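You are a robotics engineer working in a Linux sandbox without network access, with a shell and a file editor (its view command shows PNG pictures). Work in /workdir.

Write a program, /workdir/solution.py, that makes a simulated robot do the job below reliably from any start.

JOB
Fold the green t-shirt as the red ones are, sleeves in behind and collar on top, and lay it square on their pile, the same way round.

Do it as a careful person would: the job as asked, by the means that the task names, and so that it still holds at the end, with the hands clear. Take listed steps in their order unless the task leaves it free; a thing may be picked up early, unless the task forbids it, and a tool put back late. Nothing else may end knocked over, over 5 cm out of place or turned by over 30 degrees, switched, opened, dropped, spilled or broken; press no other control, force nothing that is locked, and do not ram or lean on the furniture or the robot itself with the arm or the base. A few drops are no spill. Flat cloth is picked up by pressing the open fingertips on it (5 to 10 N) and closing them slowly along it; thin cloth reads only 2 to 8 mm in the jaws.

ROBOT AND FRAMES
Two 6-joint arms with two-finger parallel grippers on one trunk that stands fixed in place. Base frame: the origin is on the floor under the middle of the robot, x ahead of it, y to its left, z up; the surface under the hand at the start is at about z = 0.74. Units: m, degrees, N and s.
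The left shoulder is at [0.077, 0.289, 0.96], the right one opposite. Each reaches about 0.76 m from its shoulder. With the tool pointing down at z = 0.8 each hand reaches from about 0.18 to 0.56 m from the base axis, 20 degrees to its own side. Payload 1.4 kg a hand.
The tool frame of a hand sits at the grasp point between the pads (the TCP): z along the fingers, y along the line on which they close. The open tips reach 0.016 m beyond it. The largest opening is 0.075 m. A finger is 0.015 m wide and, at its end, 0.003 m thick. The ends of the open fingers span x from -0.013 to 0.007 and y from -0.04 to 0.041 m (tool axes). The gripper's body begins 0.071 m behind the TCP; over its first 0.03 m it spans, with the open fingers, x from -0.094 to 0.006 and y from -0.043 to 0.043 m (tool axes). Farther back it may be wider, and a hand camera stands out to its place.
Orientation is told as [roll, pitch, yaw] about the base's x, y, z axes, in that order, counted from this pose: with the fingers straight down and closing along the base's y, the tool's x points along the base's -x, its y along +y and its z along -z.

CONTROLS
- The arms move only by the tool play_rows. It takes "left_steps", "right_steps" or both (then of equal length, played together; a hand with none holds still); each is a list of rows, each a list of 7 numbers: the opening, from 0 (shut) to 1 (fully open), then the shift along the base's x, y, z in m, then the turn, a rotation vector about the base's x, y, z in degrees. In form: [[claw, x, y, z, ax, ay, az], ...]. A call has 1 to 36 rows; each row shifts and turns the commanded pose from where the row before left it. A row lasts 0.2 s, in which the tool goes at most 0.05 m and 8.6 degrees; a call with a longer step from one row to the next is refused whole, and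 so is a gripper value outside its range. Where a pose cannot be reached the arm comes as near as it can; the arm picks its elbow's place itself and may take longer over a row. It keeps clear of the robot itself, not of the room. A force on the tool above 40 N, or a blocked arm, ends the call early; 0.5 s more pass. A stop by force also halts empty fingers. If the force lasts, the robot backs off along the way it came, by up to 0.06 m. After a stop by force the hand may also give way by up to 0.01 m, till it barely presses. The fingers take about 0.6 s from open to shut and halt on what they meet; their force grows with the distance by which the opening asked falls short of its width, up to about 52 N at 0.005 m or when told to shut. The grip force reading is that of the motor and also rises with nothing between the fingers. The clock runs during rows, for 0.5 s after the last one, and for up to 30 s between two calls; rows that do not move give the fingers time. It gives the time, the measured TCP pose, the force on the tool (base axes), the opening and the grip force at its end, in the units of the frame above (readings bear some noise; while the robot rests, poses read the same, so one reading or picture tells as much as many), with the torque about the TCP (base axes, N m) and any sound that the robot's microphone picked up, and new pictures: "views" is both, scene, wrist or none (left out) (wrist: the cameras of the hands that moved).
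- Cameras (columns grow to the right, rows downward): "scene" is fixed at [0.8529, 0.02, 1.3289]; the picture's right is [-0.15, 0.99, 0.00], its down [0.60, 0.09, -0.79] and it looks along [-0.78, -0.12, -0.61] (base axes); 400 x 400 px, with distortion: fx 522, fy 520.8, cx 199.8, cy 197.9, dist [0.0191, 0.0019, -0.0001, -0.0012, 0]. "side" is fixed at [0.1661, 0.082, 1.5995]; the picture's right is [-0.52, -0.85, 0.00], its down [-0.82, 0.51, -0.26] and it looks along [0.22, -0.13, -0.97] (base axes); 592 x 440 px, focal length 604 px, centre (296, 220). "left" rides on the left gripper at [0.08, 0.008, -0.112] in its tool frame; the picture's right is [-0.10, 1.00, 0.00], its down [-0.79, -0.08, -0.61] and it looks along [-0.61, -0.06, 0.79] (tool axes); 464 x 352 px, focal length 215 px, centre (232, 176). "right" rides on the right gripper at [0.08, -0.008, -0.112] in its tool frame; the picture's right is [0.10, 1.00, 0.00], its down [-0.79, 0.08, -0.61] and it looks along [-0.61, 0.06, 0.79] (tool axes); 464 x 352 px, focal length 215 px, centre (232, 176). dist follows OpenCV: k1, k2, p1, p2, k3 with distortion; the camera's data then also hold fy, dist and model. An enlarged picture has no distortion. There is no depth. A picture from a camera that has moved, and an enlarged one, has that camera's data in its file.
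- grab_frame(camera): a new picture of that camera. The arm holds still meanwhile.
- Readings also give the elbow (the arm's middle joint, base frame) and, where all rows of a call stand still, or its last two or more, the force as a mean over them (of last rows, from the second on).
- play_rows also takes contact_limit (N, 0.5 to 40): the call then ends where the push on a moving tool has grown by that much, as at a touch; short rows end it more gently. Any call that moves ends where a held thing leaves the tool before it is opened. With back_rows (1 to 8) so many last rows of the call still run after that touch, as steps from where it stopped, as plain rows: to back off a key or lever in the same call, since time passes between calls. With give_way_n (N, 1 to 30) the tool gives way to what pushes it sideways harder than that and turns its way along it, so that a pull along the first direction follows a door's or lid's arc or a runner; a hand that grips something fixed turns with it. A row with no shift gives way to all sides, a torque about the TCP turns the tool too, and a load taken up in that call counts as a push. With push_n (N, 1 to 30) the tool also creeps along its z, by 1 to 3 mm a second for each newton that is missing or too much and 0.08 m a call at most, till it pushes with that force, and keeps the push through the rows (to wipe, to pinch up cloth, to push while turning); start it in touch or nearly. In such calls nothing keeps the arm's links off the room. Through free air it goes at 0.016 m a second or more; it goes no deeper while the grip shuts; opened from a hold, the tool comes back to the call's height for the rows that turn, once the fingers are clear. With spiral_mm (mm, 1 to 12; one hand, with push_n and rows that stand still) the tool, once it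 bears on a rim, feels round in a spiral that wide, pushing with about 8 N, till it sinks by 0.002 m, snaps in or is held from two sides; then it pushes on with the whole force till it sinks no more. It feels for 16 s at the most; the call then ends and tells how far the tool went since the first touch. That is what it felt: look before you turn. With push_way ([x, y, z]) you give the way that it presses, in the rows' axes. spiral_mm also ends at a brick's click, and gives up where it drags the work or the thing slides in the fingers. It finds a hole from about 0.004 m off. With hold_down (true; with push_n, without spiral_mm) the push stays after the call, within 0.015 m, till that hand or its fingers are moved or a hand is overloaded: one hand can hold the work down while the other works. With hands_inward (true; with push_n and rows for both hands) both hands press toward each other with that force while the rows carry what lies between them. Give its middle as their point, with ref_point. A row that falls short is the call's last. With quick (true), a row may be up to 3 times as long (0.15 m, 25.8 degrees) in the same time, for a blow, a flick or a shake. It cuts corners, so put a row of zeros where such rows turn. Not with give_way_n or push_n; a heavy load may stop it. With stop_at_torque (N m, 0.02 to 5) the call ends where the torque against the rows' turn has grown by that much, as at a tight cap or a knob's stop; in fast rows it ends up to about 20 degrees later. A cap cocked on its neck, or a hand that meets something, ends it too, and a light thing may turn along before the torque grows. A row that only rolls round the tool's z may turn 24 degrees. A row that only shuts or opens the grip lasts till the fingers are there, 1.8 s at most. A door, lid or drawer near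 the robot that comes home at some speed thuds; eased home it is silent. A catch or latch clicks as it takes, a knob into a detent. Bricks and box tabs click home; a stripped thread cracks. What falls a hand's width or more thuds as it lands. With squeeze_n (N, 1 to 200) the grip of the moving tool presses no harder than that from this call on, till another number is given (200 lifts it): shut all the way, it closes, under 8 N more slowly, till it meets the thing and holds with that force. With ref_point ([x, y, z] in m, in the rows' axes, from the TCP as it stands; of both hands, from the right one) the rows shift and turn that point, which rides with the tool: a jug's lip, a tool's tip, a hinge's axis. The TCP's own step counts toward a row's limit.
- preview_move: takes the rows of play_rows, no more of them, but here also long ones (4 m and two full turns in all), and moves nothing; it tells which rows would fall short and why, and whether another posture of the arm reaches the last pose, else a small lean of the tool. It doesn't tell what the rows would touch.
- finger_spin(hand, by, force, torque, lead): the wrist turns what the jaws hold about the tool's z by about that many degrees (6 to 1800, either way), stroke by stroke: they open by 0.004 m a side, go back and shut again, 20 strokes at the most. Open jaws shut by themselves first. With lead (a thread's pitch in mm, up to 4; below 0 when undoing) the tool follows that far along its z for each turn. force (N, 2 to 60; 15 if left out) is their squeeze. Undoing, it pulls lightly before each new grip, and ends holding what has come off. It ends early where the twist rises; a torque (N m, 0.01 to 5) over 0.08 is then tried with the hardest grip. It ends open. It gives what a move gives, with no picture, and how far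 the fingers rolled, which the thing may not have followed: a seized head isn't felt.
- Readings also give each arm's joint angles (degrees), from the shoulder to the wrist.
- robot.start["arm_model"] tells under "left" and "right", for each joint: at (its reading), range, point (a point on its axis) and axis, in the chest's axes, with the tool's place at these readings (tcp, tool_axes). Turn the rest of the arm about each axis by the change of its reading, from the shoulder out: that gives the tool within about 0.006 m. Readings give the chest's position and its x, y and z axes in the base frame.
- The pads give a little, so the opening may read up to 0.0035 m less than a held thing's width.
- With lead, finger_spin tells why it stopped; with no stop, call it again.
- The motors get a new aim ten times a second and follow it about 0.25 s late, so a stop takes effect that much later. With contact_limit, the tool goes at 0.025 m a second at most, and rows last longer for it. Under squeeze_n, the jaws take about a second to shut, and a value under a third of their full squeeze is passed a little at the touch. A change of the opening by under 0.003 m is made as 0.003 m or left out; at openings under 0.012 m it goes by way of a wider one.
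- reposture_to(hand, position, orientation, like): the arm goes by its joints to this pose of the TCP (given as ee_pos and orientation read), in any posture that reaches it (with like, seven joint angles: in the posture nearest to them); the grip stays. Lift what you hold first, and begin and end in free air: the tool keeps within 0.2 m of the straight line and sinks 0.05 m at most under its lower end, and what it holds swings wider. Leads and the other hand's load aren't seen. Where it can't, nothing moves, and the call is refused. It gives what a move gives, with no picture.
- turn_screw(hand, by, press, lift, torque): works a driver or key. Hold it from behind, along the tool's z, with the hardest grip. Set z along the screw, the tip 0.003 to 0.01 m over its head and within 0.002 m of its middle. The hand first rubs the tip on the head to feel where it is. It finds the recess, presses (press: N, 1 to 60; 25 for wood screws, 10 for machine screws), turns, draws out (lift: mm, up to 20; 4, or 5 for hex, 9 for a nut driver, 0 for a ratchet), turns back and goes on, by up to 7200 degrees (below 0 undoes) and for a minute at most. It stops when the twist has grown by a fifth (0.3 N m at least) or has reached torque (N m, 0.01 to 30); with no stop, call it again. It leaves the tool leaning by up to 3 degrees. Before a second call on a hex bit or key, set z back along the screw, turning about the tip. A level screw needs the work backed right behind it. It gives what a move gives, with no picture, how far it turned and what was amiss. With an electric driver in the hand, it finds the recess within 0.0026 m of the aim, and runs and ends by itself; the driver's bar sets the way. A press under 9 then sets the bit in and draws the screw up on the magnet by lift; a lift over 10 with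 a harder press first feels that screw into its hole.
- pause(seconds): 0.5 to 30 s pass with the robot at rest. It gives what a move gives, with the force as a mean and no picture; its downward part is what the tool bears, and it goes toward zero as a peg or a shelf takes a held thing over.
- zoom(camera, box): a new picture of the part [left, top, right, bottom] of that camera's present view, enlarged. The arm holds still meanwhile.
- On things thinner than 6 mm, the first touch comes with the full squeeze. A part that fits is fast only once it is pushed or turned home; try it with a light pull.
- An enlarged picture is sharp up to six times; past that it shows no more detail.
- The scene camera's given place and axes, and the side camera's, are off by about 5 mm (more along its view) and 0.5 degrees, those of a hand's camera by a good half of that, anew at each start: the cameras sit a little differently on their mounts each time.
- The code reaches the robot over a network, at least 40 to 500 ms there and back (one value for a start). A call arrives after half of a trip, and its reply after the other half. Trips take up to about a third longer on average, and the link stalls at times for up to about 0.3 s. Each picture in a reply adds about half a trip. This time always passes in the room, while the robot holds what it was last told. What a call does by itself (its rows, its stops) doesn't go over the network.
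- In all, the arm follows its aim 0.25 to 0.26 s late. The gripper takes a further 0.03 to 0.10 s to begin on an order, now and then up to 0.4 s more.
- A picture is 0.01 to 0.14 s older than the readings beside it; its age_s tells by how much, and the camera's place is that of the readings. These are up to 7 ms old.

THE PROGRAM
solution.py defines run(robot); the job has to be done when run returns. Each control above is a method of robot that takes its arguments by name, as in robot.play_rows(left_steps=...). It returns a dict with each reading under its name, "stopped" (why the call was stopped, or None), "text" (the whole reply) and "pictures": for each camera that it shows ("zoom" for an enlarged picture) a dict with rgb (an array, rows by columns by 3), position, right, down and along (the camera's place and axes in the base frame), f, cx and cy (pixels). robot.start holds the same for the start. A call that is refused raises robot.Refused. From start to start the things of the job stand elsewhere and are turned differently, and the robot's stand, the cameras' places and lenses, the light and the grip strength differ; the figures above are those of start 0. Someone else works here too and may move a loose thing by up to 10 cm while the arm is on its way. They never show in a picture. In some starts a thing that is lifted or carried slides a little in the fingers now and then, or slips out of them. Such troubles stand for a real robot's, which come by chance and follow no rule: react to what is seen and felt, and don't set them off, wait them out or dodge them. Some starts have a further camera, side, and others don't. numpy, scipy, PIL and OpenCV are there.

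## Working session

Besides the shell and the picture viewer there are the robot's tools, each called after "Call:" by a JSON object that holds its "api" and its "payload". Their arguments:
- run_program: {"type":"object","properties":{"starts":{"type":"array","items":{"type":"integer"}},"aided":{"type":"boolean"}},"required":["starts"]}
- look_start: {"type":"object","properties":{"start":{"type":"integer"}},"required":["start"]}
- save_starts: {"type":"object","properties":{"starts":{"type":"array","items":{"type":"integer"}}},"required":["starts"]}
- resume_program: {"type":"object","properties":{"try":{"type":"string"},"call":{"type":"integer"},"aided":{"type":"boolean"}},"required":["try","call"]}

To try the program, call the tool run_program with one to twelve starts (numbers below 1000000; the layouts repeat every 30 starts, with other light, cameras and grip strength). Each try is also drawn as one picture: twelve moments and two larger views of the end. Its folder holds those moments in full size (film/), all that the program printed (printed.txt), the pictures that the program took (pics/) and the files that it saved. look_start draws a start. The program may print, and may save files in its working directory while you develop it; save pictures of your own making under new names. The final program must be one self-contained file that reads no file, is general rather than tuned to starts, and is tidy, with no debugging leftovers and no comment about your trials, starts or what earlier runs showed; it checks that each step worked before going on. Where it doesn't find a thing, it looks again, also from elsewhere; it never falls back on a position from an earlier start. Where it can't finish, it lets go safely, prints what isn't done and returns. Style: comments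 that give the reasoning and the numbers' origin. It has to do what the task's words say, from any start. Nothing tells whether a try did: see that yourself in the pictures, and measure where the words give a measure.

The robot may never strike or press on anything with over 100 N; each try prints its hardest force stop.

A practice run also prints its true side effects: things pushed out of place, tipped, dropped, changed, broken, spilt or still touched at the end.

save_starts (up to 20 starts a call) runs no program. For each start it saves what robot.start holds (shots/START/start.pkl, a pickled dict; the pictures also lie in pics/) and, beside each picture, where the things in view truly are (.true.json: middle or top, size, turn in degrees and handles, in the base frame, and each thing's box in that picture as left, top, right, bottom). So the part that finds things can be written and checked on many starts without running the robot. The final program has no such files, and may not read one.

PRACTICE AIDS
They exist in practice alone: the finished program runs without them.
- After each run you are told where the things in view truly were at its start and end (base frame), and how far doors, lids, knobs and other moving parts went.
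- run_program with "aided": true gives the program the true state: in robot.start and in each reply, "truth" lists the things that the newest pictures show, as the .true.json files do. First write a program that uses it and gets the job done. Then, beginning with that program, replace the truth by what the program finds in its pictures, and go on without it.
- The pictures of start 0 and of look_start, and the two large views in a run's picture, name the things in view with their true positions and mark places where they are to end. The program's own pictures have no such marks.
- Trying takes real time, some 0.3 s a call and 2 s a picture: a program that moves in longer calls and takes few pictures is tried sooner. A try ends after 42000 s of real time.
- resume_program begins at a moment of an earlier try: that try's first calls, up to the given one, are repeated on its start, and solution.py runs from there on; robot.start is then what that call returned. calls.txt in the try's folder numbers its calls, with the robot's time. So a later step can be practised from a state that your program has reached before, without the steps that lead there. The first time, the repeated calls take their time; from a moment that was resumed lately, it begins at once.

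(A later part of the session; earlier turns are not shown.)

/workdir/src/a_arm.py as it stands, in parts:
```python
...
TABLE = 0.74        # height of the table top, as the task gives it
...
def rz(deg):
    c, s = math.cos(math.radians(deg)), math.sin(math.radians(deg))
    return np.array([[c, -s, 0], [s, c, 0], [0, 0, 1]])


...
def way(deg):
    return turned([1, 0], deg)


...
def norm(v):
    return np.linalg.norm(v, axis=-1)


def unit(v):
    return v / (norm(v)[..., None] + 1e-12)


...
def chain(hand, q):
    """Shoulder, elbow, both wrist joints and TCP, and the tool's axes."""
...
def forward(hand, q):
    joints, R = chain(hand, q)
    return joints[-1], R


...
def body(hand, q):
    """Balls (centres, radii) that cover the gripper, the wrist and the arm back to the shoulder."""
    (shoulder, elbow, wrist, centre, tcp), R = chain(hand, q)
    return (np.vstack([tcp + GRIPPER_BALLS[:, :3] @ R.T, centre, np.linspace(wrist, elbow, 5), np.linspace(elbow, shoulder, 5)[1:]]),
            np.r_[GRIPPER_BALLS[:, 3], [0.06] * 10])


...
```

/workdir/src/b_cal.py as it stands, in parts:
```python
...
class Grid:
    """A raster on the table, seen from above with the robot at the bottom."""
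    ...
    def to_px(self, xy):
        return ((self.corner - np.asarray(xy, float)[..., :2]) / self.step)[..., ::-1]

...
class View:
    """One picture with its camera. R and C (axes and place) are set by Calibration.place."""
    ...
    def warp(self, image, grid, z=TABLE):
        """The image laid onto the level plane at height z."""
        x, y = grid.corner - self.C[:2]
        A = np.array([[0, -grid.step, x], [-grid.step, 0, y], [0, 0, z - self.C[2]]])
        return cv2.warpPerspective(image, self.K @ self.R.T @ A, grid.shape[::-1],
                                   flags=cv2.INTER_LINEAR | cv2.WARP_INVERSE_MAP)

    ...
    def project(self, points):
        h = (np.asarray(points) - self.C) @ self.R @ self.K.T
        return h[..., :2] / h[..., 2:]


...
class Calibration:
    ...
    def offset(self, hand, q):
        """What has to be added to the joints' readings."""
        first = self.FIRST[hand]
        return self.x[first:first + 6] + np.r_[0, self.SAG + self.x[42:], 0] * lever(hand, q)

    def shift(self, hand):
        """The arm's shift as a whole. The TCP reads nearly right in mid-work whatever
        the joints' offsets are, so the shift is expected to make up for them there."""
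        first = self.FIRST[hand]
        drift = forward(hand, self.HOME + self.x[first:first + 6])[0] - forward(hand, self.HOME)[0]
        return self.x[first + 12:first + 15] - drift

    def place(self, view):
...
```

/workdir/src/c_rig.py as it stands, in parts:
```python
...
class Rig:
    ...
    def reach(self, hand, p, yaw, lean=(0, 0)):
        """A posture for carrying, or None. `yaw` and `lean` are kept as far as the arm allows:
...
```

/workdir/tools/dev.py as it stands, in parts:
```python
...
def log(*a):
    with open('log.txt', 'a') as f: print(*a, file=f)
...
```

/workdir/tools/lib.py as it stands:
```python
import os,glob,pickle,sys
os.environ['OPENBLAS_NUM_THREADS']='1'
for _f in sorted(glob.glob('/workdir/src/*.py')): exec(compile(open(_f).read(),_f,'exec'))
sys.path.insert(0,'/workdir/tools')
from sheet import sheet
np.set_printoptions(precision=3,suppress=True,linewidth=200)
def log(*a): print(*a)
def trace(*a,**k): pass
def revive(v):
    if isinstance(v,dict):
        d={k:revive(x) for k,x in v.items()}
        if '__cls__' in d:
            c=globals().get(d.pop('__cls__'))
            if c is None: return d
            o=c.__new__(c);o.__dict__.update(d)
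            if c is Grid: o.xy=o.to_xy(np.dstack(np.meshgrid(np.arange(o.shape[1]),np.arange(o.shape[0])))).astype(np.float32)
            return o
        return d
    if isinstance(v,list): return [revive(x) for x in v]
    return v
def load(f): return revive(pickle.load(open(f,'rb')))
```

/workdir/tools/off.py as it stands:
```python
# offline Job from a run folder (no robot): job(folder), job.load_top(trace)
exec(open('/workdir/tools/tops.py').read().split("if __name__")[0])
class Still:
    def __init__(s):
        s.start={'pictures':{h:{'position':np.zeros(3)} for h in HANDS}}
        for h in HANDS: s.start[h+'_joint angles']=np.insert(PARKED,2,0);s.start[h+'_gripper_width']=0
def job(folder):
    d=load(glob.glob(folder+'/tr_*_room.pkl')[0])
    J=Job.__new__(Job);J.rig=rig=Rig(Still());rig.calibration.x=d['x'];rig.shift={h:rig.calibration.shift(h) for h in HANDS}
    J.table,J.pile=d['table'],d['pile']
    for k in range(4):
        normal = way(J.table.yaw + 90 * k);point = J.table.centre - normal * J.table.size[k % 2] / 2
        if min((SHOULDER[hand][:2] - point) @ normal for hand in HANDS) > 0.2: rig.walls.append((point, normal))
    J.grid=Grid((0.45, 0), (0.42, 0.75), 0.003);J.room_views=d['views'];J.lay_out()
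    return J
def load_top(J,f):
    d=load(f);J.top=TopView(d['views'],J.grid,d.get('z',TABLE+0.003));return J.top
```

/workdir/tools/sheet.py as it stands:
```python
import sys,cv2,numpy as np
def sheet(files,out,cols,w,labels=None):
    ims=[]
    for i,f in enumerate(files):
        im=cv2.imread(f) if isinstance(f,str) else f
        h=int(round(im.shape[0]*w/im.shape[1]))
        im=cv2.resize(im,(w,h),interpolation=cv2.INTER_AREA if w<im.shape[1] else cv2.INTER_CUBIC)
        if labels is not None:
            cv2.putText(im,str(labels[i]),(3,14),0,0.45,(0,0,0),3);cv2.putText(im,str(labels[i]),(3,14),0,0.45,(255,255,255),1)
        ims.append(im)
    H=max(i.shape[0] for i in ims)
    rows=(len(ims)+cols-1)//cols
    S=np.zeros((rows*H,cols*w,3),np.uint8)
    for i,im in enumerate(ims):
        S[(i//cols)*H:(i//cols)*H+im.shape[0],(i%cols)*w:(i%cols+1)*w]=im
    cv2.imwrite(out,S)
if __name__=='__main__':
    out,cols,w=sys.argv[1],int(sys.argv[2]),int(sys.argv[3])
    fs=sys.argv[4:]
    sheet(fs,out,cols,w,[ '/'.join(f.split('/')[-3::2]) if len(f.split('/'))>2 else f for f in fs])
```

View /workdir/v/a.png

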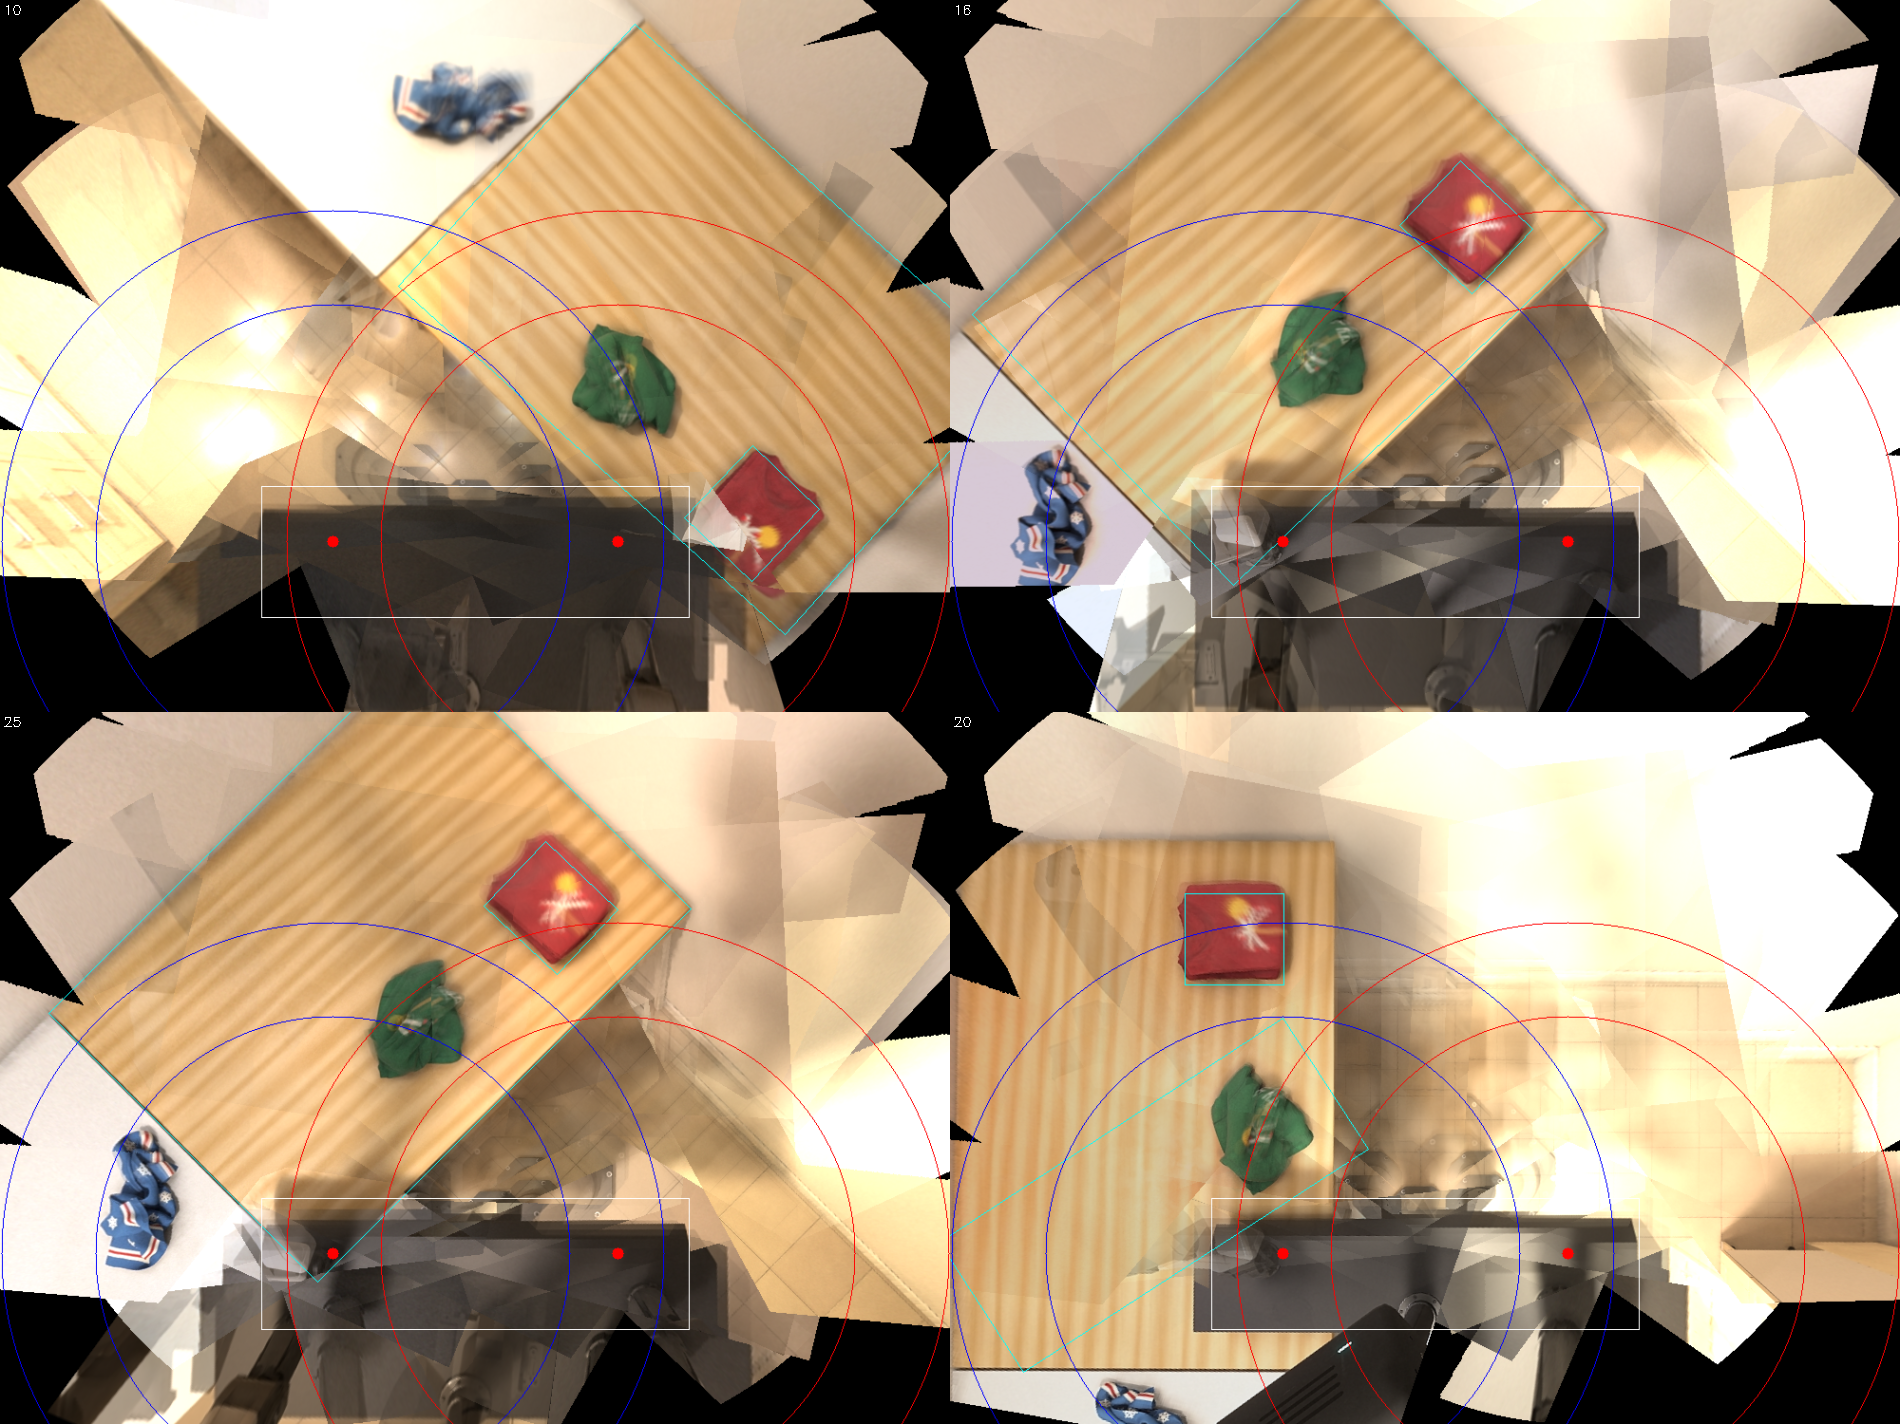

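```bash
cd /workdir; cat > tools/pinches.py <<'EOF'
# all pinches of some runs: step, hand, place, yaw, tilt, width, force
import sys,glob,re,numpy as np
array=np.array;np_=np
rows=[]
for run in sys.argv[1:]:
  for d in sorted(glob.glob(f'/workdir/runs/{run}_start*')):
    prev='';last='';pend=[]
    for l in open(d+'/log.txt'):
        if re.match(r'\d+ \[',l): prev=l
        m=re.match(r'\s+# after_(\w+)',l)
        if m:
            for r in pend: r['op']=m[1] if not r.get('miss') else 'miss';rows.append(r)
            pend=[]
        if '# MISS' in l:
            for r in pend: r['miss']=1
        if '# pinched' in l:
            P=eval(l.split('pinched',1)[1])
            for h,v in P.items():
                F=eval(re.search(h[0]+r'\d+:\[.*?\] F(\[.*?\])',prev)[1])
                pend.append(dict(run=d.split('/')[-1],n=int(prev.split()[0]),hand=h,tip=v[0],xy=v[1],yaw=v[2],tilt=v[3],w=v[4],F=F))
if __name__=='__main__':
    for r in rows:
        if r['w']<0.0019: print(r['run'],r['n'],r['op'],r['hand'],r['xy'],r['yaw'],r['tilt'],r['w'],r['F'],(r['tip'][:2]-r['xy']).round(3),r['tip'][2])
    print(len(rows))
    w=np.array([r['w'] for r in rows]);Fz=np.array([r['F'][2] for r in rows])
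    for a,b in ((0,6),(6,7),(7,8),(8,9),(9,10),(10,11),(11,20)):
        k=(Fz>=a)&(Fz<b);print(a,b,k.sum(),(w[k]<0.0015).mean().round(2),np.median(w[k]))
EOF
python3 tools/pinches.py 015 018 2>&1 | grep -v Warn
```

```text
  k=(Fz>=a)&(Fz<b);print(a,b,k.sum(),(w[k]<0.0015).mean().round(2),np.median(w[k]))
  ret = ret.dtype.type(ret / rcount)
  return _methods._mean(a, axis=axis, dtype=dtype,
015_start0 77 hem right [ 0.506 -0.193] -45 0.0 0.0014 [2.5, 0.4, 8.6] [-0.001 -0.001] 0.741
015_start0 154 spread left [0.543 0.17 ] 50 0.0 0.0018 [10.1, -1.6, 7.1] [-0.002  0.001] 0.741
015_start1 78 hem right [ 0.5   -0.173] -48 0.0 0.0013 [1.1, 0.0, 9.0] [0.002 0.001] 0.741
015_start1 117 side left [0.527 0.157] 50 0.0 0.0005 [5.3, -0.6, 8.5] [ 0.005 -0.004] 0.742
015_start2 97 side left [0.534 0.08 ] 38 21.0 0.0 [-1.1, 0.5, 8.5] [0. 0.] 0.743
015_start2 114 side left [0.541 0.085] 50 27.0 0.0 [-1.4, 1.6, 8.3] [0. 0.] 0.744
015_start2 130 spread right [0.287 0.116] 94 0.0 0.0017 [5.0, 8.7, 9.7] [0.006 0.001] 0.744
015_start21 79 hem right [ 0.502 -0.167] -42 0.0 0.0017 [0.5, 0.0, 9.4] [0.002 0.001] 0.741
015_start3 78 hem right [ 0.493 -0.192] -43 0.0 0.0018 [-4.3, 0.0, 8.6] [0.005 0.003] 0.744
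015_start5 102 over left [0.527 0.145] -91 0.0 0.0017 [-2.5, 0.4, 8.0] [-0.001  0.   ] 0.74
015_start6 157 side left [0.508 0.092] 25 0.0 0.0 [-7.7, 2.2, 10.0] [0.001 0.002] 0.741
015_start7 132 side left [0.529 0.175] 59 0.0 0.0011 [1.6, -0.6, 9.2] [-0.001  0.002] 0.741
015_start8 81 hem right [ 0.504 -0.196] -44 0.0 0.0006 [-1.0, 0.6, 8.5] [ 0.001 -0.001] 0.742
015_start8 95 hem right [ 0.505 -0.195] -44 0.0 0.0015 [2.7, 0.3, 9.6] [ 0.002 -0.001] 0.742
015_start9 114 hem left [0.287 0.187] -52 0.0 0.0013 [0.1, -0.2, 14.0] [ 0.001 -0.001] 0.744
015_start9 178 hem right [ 0.57  -0.143] -35 9.0 0.0017 [-2.0, -0.2, 8.0] [-0.002  0.   ] 0.743
018_start0 139 hem left [0.566 0.136] 45 9.0 0.0018 [10.7, -3.3, 7.5] [0.    0.002] 0.741
018_start0 150 side left [ 0.288 -0.081] 30 0.0 0.0014 [-0.8, 1.7, 10.7] [-0.001  0.001] 0.746
018_start1 80 hem right [ 0.499 -0.189] -43 0.0 0.0018 [-0.2, -0.4, 9.0] [0.005 0.   ] 0.742
018_start12 77 hem right [ 0.505 -0.161] -43 0.0 0.0011 [-2.4, -1.3, 9.2] [0.001 0.   ] 0.742
018_start13 80 miss right [ 0.485 -0.18 ] -46 0.0 0.0 [-0.9, -0.7, 7.9] [0.002 0.004] 0.741
018_start15 75 hem right [ 0.493 -0.189] -47 0.0 0.0018 [2.1, -0.4, 9.0] [ 0.001 -0.002] 0.74
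018_start15 109 miss left [0.44  0.191] 64 0.0 0.0 [0.6, 0.0, 9.9] [-0.003  0.002] 0.742
018_start15 117 miss left [0.442 0.189] 57 0.0 0.0 [-1.2, 0.9, 9.7] [-0.003  0.001] 0.742
018_start15 136 half right [ 0.283 -0.207] 73 30.0 0.0018 [-2.2, -1.7, 17.1] [-0.004 -0.002] 0.745
018_start21 77 miss right [ 0.494 -0.17 ] -40 0.0 0.0 [-2.6, 0.0, 8.6] [0.001 0.001] 0.741
018_start21 85 miss right [ 0.487 -0.168] -43 0.0 0.0 [0.4, 0.3, 8.5] [0.001 0.001] 0.741
018_start21 93 miss right [ 0.486 -0.165] -45 0.0 0.0 [-8.0, -1.0, 10.3] [0.002 0.   ] 0.741
018_start21 101 hem right [ 0.486 -0.166] -42 0.0 0.0017 [-1.4, 0.1, 9.0] [0.001 0.001] 0.741
018_start24 81 hem right [ 0.496 -0.145] -38 0.0 0.0018 [2.1, 0.8, 9.7] [0.001 0.002] 0.742
018_start3 89 miss left [0.277 0.137] -47 0.0 0.0016 [-2.0, 0.5, 16.8] [-0.003 -0.005] 0.748
018_start3 89 miss right [ 0.254 -0.159] 50 0.0 0.0 [-1.9, -1.0, 16.7] [0.    0.001] 0.746
018_start3 98 side right [ 0.258 -0.158] 54 0.0 0.0018 [-2.0, -2.1, 21.2] [0.001 0.   ] 0.746
018_start4 78 hem right [ 0.497 -0.184] -39 0.0 0.0016 [-7.2, -0.6, 10.5] [0. 0.] 0.742
018_start5 77 hem right [ 0.498 -0.183] -46 0.0 0.0012 [-0.5, -0.5, 9.2] [0.001 0.001] 0.743
018_start9 153 side left [0.423 0.173] 59 0.0 0.0018 [1.1, 0.5, 9.9] [ 0.005 -0.003] 0.742
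389
0 6 0 nan nan
6 7 8 0.0 0.0028
7 8 39 0.03 0.0026
8 9 109 0.06 0.0028
9 10 123 0.05 0.0028
10 11 48 0.06 0.0029
11 20 59 0.03 0.0031
```

```bash
cd /workdir; ls runs/018_start21/tr_*hover* | head -8; cat > /tmp/h.py <<'EOF'
exec(open('/workdir/tools/tops.py').read().split("if __name__")[0])
ims=[];names=[]
for f in sys.argv[1:]:
    d=load(f)
    for v,m in zip(d['views'],d['marks']):
        g=Grid(m,0.06,0.0004);im=v.warp(v.rgb,g,TABLE+0.003)[...,::-1].copy();im=(im*1.4).clip(0,255).astype(np.uint8)
        cv2.drawMarker(im,tuple(np.round(g.to_px(m)).astype(int).tolist()),(255,255,255),1,10,1)
        cv2.polylines(im,[np.round(g.to_px(d['outline'])).astype(np.int32)],True,(255,255,0),1)
        ims.append(im);names.append(f.split('start')[1][:12]+' '+v.camera)
sheet(ims,'/workdir/v/a.png',8,240,names)
EOF
python3 /tmp/h.py runs/018_start21/tr_0{76,84,92}_hover.pkl runs/018_start21/tr_100_hover.pkl runs/018_start12/tr_076_hover.pkl runs/018_start13/tr_0{79,87}_hover.pkl runs/018_start5/tr_076_hover.pkl  runs/018_start15/tr_1{08,16,24}_hover.pkl runs/018_start3/tr_088_hover.pkl
```

```text
runs/018_start21/tr_055_hover.pkl
runs/018_start21/tr_064_hover.pkl
runs/018_start21/tr_076_hover.pkl
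runs/018_start21/tr_084_hover.pkl
runs/018_start21/tr_092_hover.pkl
runs/018_start21/tr_100_hover.pkl
runs/018_start21/tr_111_hover.pkl
runs/018_start21/tr_120_hover.pkl
```

View /workdir/v/a.png

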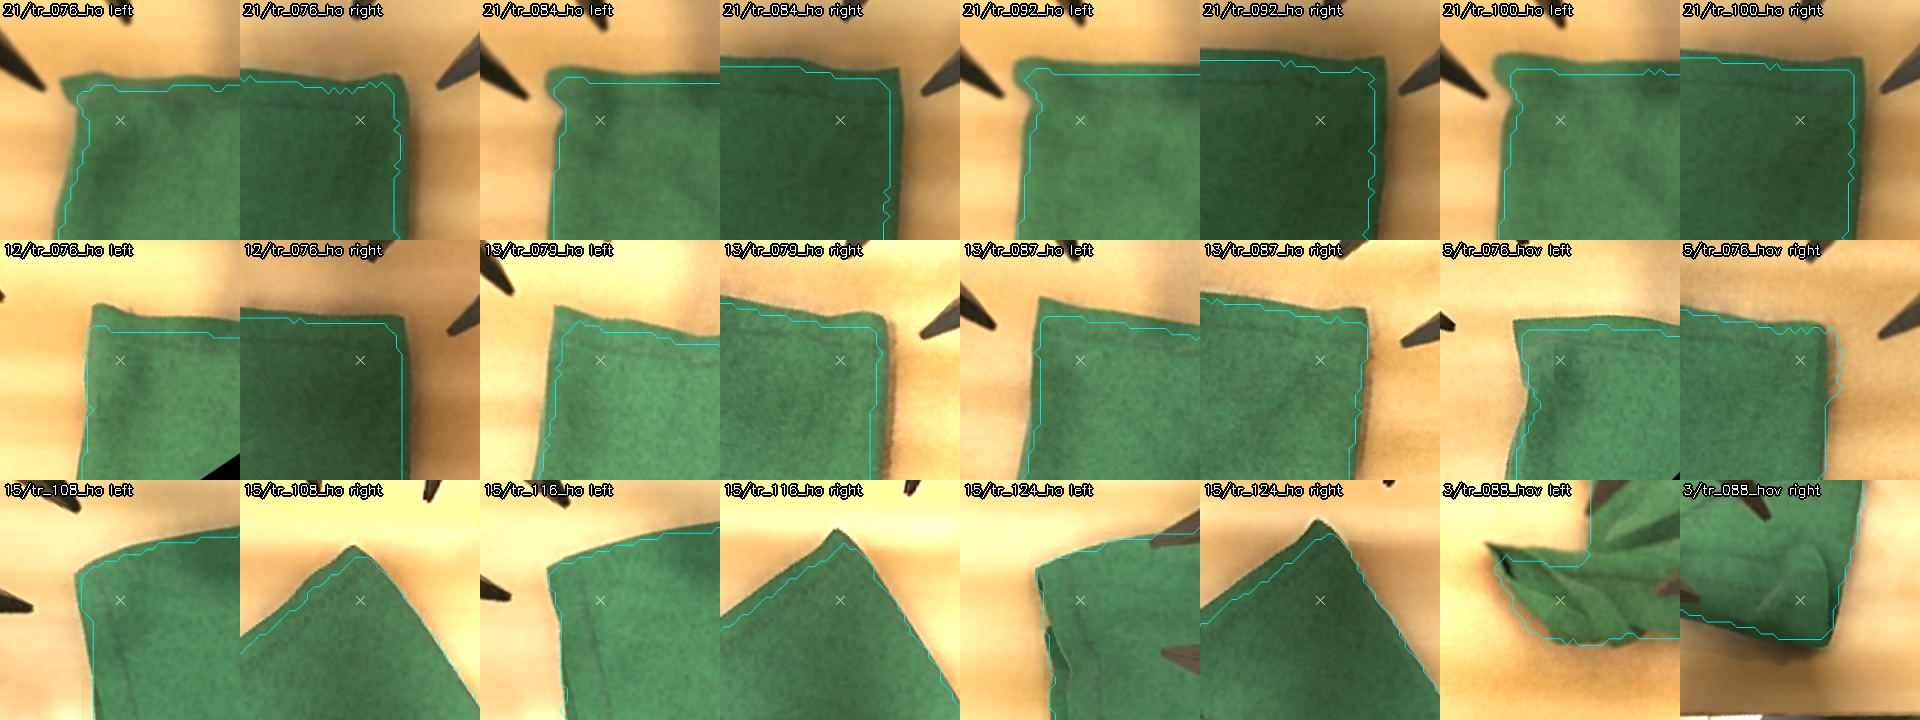

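```bash
cd /workdir; cat > /tmp/p2.py <<'EOF'
import sys;sys.argv=['x','015','018'];__name__='m'
exec(open('/workdir/tools/pinches.py').read())
for op in ('hem','side','over','strip','half'):
    for h in ('left','right'):
        R=[r for r in rows if r['op']==op and r['hand']==h]
        print(op,h,' '.join(f"{r['yaw']}:{r['w']*1000:.1f}" for r in R))
EOF
python3 /tmp/p2.py; for s in 15 5 13 4 8 9 24 1; do echo $s $(grep -E "^   T|after_(strip|half|over)|# end" runs/018_start$s/log.txt | grep -B1 -E "after_(strip|half|over)|# end" | grep -oE "top_z': [0-9.]+|after_[a-z]+|# end [0-9]" | tr '\n' ' '); grep -E "# (room|pile )" runs/018_start$s/log.txt | sed 's/array//g' | grep -oE "\{'centre': \(\[[^}]*\}" | tail -2 | tr '\n' ' '; echo; done; grep -B6 -A3 STOPPED runs/018_start24/log.txt | cut -c1-200; grep "# room" runs/018_start24/log.txt
```

```text
hem left 33:3.0 44:3.5 46:2.8 18:3.3 -46:7.6 41:2.6 37:3.6 -55:2.4 71:2.2 -14:1.9 40:2.8 38:3.1 39:2.8 48:2.9 -52:1.3 -40:2.3 40:3.6 -36:2.9 -47:3.0 45:1.8 41:2.7 40:2.4 39:2.7 37:3.2 42:3.3 -45:7.3 -76:6.9 -37:2.6 51:3.0 38:2.8 42:2.8 49:2.6 43:2.8 31:2.7
hem right -45:1.4 -48:1.3 -43:2.4 -43:2.0 13:4.3 -42:1.7 -43:1.8 53:2.0 55:2.6 -89:3.3 -44:0.6 -44:1.5 -43:1.9 -48:2.0 21:2.0 50:2.2 -35:1.7 77:2.2 -3:3.4 -41:3.2 -43:1.8 -43:1.1 -53:1.9 -47:1.8 -42:1.7 14:5.9 0:2.3 -66:3.0 -36:2.0 -38:1.8 -39:1.6 -46:1.2 -41:1.9 -42:2.0
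side left 42:2.2 -46:3.4 -48:2.2 89:3.8 21:2.2 43:2.5 55:2.0 50:0.5 -76:2.0 -60:3.8 59:2.4 -85:7.6 38:0.0 50:0.0 25:6.9 37:3.3 34:2.9 -77:3.6 27:2.4 -69:3.2 58:2.0 -75:3.5 61:1.9 42:5.8 37:2.2 25:0.0 24:1.9 -76:3.3 59:1.1 34:4.0 25:3.0 30:1.4 38:1.9 38:2.7 39:3.0 60:1.9 -38:2.4 32:2.7 40:1.9 35:2.8 27:2.3 -85:3.1 -56:2.6 -55:3.6 -81:6.2 -92:3.9 -56:2.1 50:2.8 40:2.3 35:2.8 34:7.7 54:2.2 59:1.8
side right 78:3.7 127:4.2 67:3.0 29:2.9 -35:3.2 81:3.0 -2:2.2 -7:3.2 30:2.2 30:2.8 -2:2.4 29:2.6 7:3.0 2:3.0 78:2.6 101:3.0 77:3.9 33:2.4 94:2.6 34:2.6 18:2.6 32:2.9 -1:2.6 79:3.5 -14:2.6 -35:2.9 -43:2.6 36:2.6 -9:2.6 99:3.4 104:2.7 103:2.2 -11:2.6 77:3.0 45:2.7 -7:3.0 64:6.5 83:2.5 -3:2.9 75:3.2 80:3.0 28:3.1 54:1.8 50:3.9 28:3.1 38:6.0 48:7.0 81:3.2 72:2.9 78:2.5 85:7.3 0:3.0 -8:2.7
over left -80:3.6 -88:2.6 -83:2.2 -91:1.7 -81:2.2 -82:2.0 -11:4.0 4:3.0 4:2.7 14:2.1 -7:2.7 15:3.5 14:3.2 7:4.4 2:3.8 5:2.2 8:2.7 3:2.2 -9:3.1
over right 85:3.0 92:2.9 97:3.6 89:2.6 99:2.8 98:3.1 100:3.8 98:3.0 87:3.2 86:3.6 99:2.7 95:2.8 92:3.2 97:3.0 86:2.6 98:3.7 94:3.0 98:3.0 102:2.7
strip left -89:2.0 2:3.1 -91:2.8 -87:2.0 -89:2.2 -83:2.0 -83:2.5 -85:2.4 -87:6.2 -84:4.2 -82:2.0 -85:2.5 -88:3.0
strip right -8:3.3 -6:2.6 -16:3.2 -6:3.5 -13:3.1 -8:3.0 -9:3.2 -10:2.8 -15:3.2 -3:2.4 -9:3.5 -5:3.7 -14:2.9
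half left -89:3.7 -89:2.9 -77:2.8 -91:4.1 -90:3.2 -88:2.9 -89:3.4 -86:3.8
half right 88:2.3 91:2.6 87:2.2 88:2.3 91:4.0 91:2.5 73:1.8 89:3.9 90:2.2 92:2.3 91:2.5 94:3.5
15 top_z': 0.767 after_over top_z': 0.768 after_over top_z': 0.767 after_over top_z': 0.773 after_strip top_z': 0.802 after_half top_z': 0.811 # end 1
{'centre': ([ 0.404, -0.428]), 'yaw': 0.0, 'size': ([0.212, 0.188])} {'centre': ([ 0.402, -0.429]), 'yaw': 0.0, 'size': ([0.211, 0.182])} 
5 top_z': 0.768 after_over top_z': 0.778 after_strip top_z': 0.774 after_half top_z': 0.814 # end 2
{'centre': ([ 0.358, -0.578]), 'yaw': 0.0, 'size': ([0.208, 0.192])} {'centre': ([ 0.359, -0.58 ]), 'yaw': 0.0, 'size': ([0.21, 0.18])} 
13 top_z': 0.768 after_over top_z': 0.767 after_over top_z': 0.777 after_strip top_z': 0.786 after_half top_z': 0.827 # end 1
{'centre': ([ 0.41, -0.58]), 'yaw': 0.0, 'size': ([0.208, 0.188])} {'centre': ([ 0.408, -0.58 ]), 'yaw': 1.2453851699829102, 'size': ([0.21 , 0.179])} 
4 top_z': 0.768 after_over top_z': 0.78 after_strip top_z': 0.784 after_half
{'centre': ([ 0.352, -0.678]), 'yaw': 0.0, 'size': ([0.212, 0.2  ])} {'centre': ([ 0.353, -0.678]), 'yaw': 1.1457648277282715, 'size': ([0.213, 0.181])} 
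8 top_z': 0.77 after_over top_z': 0.778 after_strip top_z': 0.801 after_half top_z': 0.818 # end 2
{'centre': ([ 0.404, -0.677]), 'yaw': 2.290581464767456, 'size': ([0.21 , 0.192])} {'centre': ([ 0.405, -0.678]), 'yaw': 1.5911200046539307, 'size': ([0.212, 0.183])} 
9 top_z': 0.769 after_over top_z': 0.768 after_over top_z': 0.771 after_over top_z': 0.782 after_strip top_z': 0.796 after_half top_z': 0.816 # end 1
{'centre': ([ 0.359, -0.479]), 'yaw': 1.84761381149292, 'size': ([0.212, 0.186])} {'centre': ([ 0.355, -0.479]), 'yaw': 2.385948419570923, 'size': ([0.208, 0.181])} 
24 top_z': 0.772 after_over top_z': 0.776 after_strip top_z': 0.803 after_half top_z': 0.831 # end 1
{'centre': ([ 0.414, -0.428]), 'yaw': 0.0, 'size': ([0.208, 0.188])} {'centre': ([ 0.416, -0.43 ]), 'yaw': 0.0, 'size': ([0.212, 0.18 ])} 
1 top_z': 0.767 after_over top_z': 0.787 after_strip top_z': 0.799 after_half top_z': 0.823 # end 2
{'centre': ([ 0.356, -0.481]), 'yaw': 0.0, 'size': ([0.212, 0.186])} {'centre': ([ 0.354, -0.481]), 'yaw': 0.0, 'size': ([0.208, 0.18 ])} 
163 [0.0|3942] grab_frame
   T {'own_corners': [[0.453, -0.394, 0.788], [0.465, -0.489, 0.785], [0.455, -0.472, 0.795], [0.453, -0.471, 0.802]], 'neck': [0.519, -0.382, 0.791], 'lies_open': 0.27, 'top_z': 0.836}
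164 [0.0|3955] grab_frame
   # carried [ 0.415 -0.497  0.799] [ 0.416 -0.502] 0.0069
165 [267.6|4006] play_rows r7:[ 0.405 -0.512  0.918] F[-7.5, 5.8, -3.0] w0.0529
   T {'own_corners': [[0.454, -0.391, 0.788], [0.465, -0.489, 0.785], [0.456, -0.47, 0.795], [0.454, -0.467, 0.803]], 'neck': [0.519, -0.38, 0.789], 'lies_open': 0.28, 'top_z': 0.831}
166 [269.4|4009] play_rows r9:[ 0.373 -0.501  1.013] F[-1.0, 1.0, -0.7] w0.0299 |!! the right forearm leant on something, up to 28 N:  |!! stopped in row 5 (right hand): the arm was blocked (forearm o
   # TROUBLE an arm was held up on its way
167 [0.0|4010] grab_frame
168 [0.0|4012] grab_frame
   # room 702 {'left': array([ 0.007, -0.005, -0.001]), 'right': array([-0.003, -0.004,  0.005])} {'centre': array([ 0.597, -0.078]), 'yaw': 1, 'size': array([0.8 , 1.12])} {'centre': array([ 0.414, -0.428]), 'yaw': 0.0, 'size': array([0.208, 0.188])}
```

```bash
cd /workdir; grep -E "^16[4-7]\b" runs/018_start24/calls.txt | cut -c1-1200; cat > /tmp/w.py <<'EOF'
exec(open('/workdir/tools/off.py').read())
J=job('/workdir/runs/018_start24');print(J.rig.walls)
d=load(glob.glob('/workdir/runs/018_start24/tr_*_end.pkl')[0])
for v in d['views']:
    c,r=body('right',v.q);print(v.q,c[:,1].min(),(c[:,1]-r).min(),forward('right',v.q)[0])
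    print(chain('right',v.q)[0])
EOF
python3 /tmp/w.py; sed -n '/^166 /,$p' runs/018_start24/log.txt | grep -v "^   T" | cut -c1-170; python3 tools/sheet.py v/a.png 3 600 runs/018_start24/s_16[6-8]*trouble* $(ls runs/018_start24/film/* | tail -2)
```

```text
164 264.8 s grab_frame
165 267.6 s play_rows
166 269.4 s play_rows
167 269.8 s grab_frame
[(array([ 0.607, -0.638]), array([-0.017,  1.   ])), (array([ 0.997, -0.071]), array([-1.   , -0.017]))]
[-69.6  -6.1  74.6  84.1  45.5  90.3] -0.5819159222606163 -0.5969159222606163 [ 0.294 -0.504  1.225]
[[ 0.067 -0.319  0.96 ]
 [ 0.057 -0.292  1.223]
 [ 0.129 -0.485  1.368]
 [ 0.141 -0.517  1.302]
 [ 0.294 -0.504  1.225]]
166 [269.4|4009] play_rows r9:[ 0.373 -0.501  1.013] F[-1.0, 1.0, -0.7] w0.0299 |!! the right forearm leant on something, up to 28 N:  |!! stopped in row 5 (right hand): 
   # TROUBLE an arm was held up on its way
167 [0.0|4010] grab_frame
168 [0.0|4012] grab_frame
169 [272.1|4015] play_rows l3:[0.293 0.075 0.949] F[-0.2, 0.0, -1.5] w0.0451 r3:[ 0.374 -0.501  1.016] F[-6.3, 5.3, -5.4] w0.0449
170 [273.8|4019] play_rows l3:[0.293 0.075 0.949] F[-1.1, 0.7, -1.3] w0.0451 r3:[ 0.374 -0.502  1.016] F[-0.6, 2.0, -0.9] w0.0449
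171 [275.4|4022] reposture_to
   # reset right [-0.2  0.2 -0.4 -0.2 -0.6 -0.2]
172 [277.0|4025] reposture_to
   # reset left [ 0.   0.5  0.1 -0.2 -0.2 -0.3]
173 [279.8|4030] play_rows r9:[ 0.294 -0.504  1.225] F[0.9, 1.2, -2.6] w0.0299
174 [0.0|4031] grab_frame
   # end 1 0.0361
   # box [ 0.425 -0.417] 13.3 [0.198 0.179] out 0.014 in 0.014
   # widths [0.181, 0.185, 0.198, 0.181, 0.163]
175 [282.7|4036] play_rows r7:[ 0.313 -0.208  0.874] F[5.5, 2.4, -0.2] w0.0299
176 [0.0|4037] grab_frame
177 [0.0|4038] grab_frame
   # end (array([0.009, 0.013]), np.float64(13.27139252211299), array([0.198, 0.179]))
```

View /workdir/v/a.png

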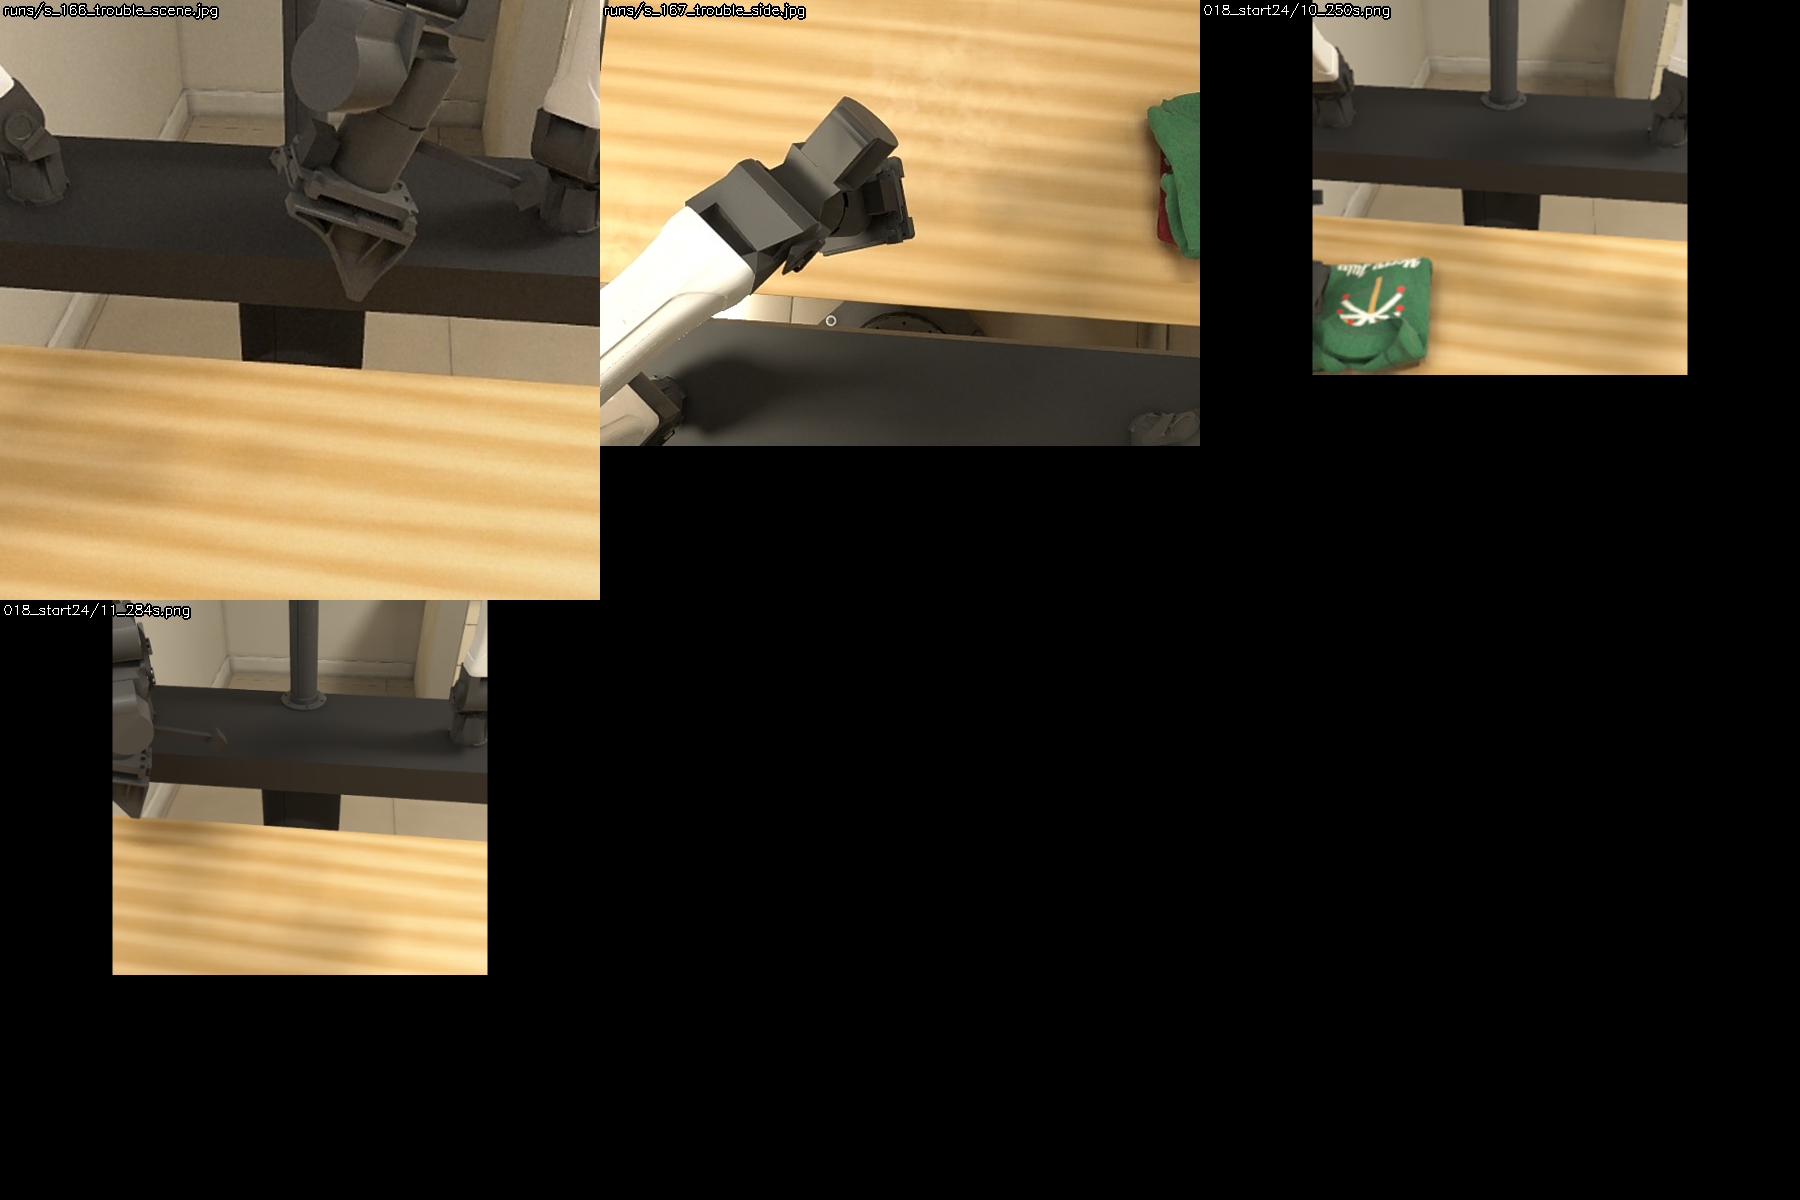

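```bash
cd /workdir; ls runs/018_start24/pics | tail -5; cat > /tmp/w.py <<'EOF'
exec(open('/workdir/tools/off.py').read())
J=job('/workdir/runs/018_start24');rig=J.rig
q=rig.reach("left", np.array([0.3, max(-0.05, -0.43 + 0.5), 0.93]), -75, 25 * way(-75));print(q,forward('left',q)[0])
st=pickle.load(open('/workdir/shots/24/start.pkl','rb'))
ims=[]
for cam,f in (('scene','s_166_trouble_scene.jpg'),('side','s_167_trouble_side.jpg')):
    p=dict(st['pictures'][cam]);p['rgb']=cv2.imread('/workdir/runs/018_start24/'+f)[...,::-1].copy()
    v=rig.calibration.place(View(cam,p));im=cv2.resize(v.rgb[...,::-1],None,fx=2,fy=2);im=(im*1.6).clip(0,255).astype(np.uint8)
    qq=q+rig.calibration.offset('left',q)
    c,r=body('left',qq);c=c+rig.shift['left']
    (sh,el,wr,ce,tcp),R=chain('left',qq);z4=np.cross(unit(ce-wr),rz(-qq[0])[:,1])
    ex=np.array([ce+z4*k for k in (0.04,0.07,0.1)])+rig.shift['left']
    for cc,rr in zip(c,r):
        P=v.project(cc)*2;cv2.circle(im,tuple(P.astype(int).tolist()),int(2*rr*v.K[0,0]/((cc-v.C)@v.R[:,2])),(0,255,255),1)
    for cc in ex: cv2.circle(im,tuple((v.project(cc)*2).astype(int).tolist()),4,(0,0,255),-1)
    ims.append(im)
sheet(ims,'/workdir/v/a.png',2,900,['',''])
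# right arm's way in the blocked call
goal=np.array([-69.6,-6.1,74.6,84.1,45.5,90.3])
for yaw in range(-180,180,30):
    q0=rig.reach('right',np.array([0.405,-0.512,0.905]),yaw)
    if q0 is None: continue
    for s in (0.3,0.4,0.5):
        qq=q0+s*(goal-q0);(sh,el,wr,ce,tcp),R=chain('right',qq+rig.calibration.offset('right',qq));z4=np.cross(unit(ce-wr),rz(qq[0])[:,1])
        if norm(forward('right',qq)[0]-[0.373,-0.501,1.013])<0.025: print(yaw,s,forward('right',qq)[0],'wrist',wr,'centre',ce,z4)
EOF
python3 /tmp/w.py; grep "# pinched" runs/018_start24/log.txt | tail -1
```

```text
203_right.png
205_side.json
205_side.png
206_right.json
206_right.png
[ 40.327  -0.856 114.022  43.861  75.299 -30.415] [0.294 0.075 0.947]
-60 0.3 [ 0.378 -0.52   1.006] wrist [ 0.322 -0.554  1.237] centre [ 0.334 -0.566  1.165] [ 0.69  -0.688  0.226]
-30 0.3 [ 0.375 -0.515  1.006] wrist [ 0.347 -0.56   1.241] centre [ 0.356 -0.568  1.168] [ 0.723 -0.674  0.154]
0 0.3 [ 0.367 -0.51   1.001] wrist [ 0.353 -0.549  1.24 ] centre [ 0.361 -0.556  1.167] [ 0.744 -0.65   0.154]
0 0.4 [ 0.36  -0.51   1.032] wrist [ 0.318 -0.553  1.264] centre [ 0.329 -0.563  1.192] [ 0.69  -0.695  0.205]
   # pinched {'right': (array([0.423, 0.121, 0.747]), array([0.431, 0.118]), 78, 21.0, 0.0074)}
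```

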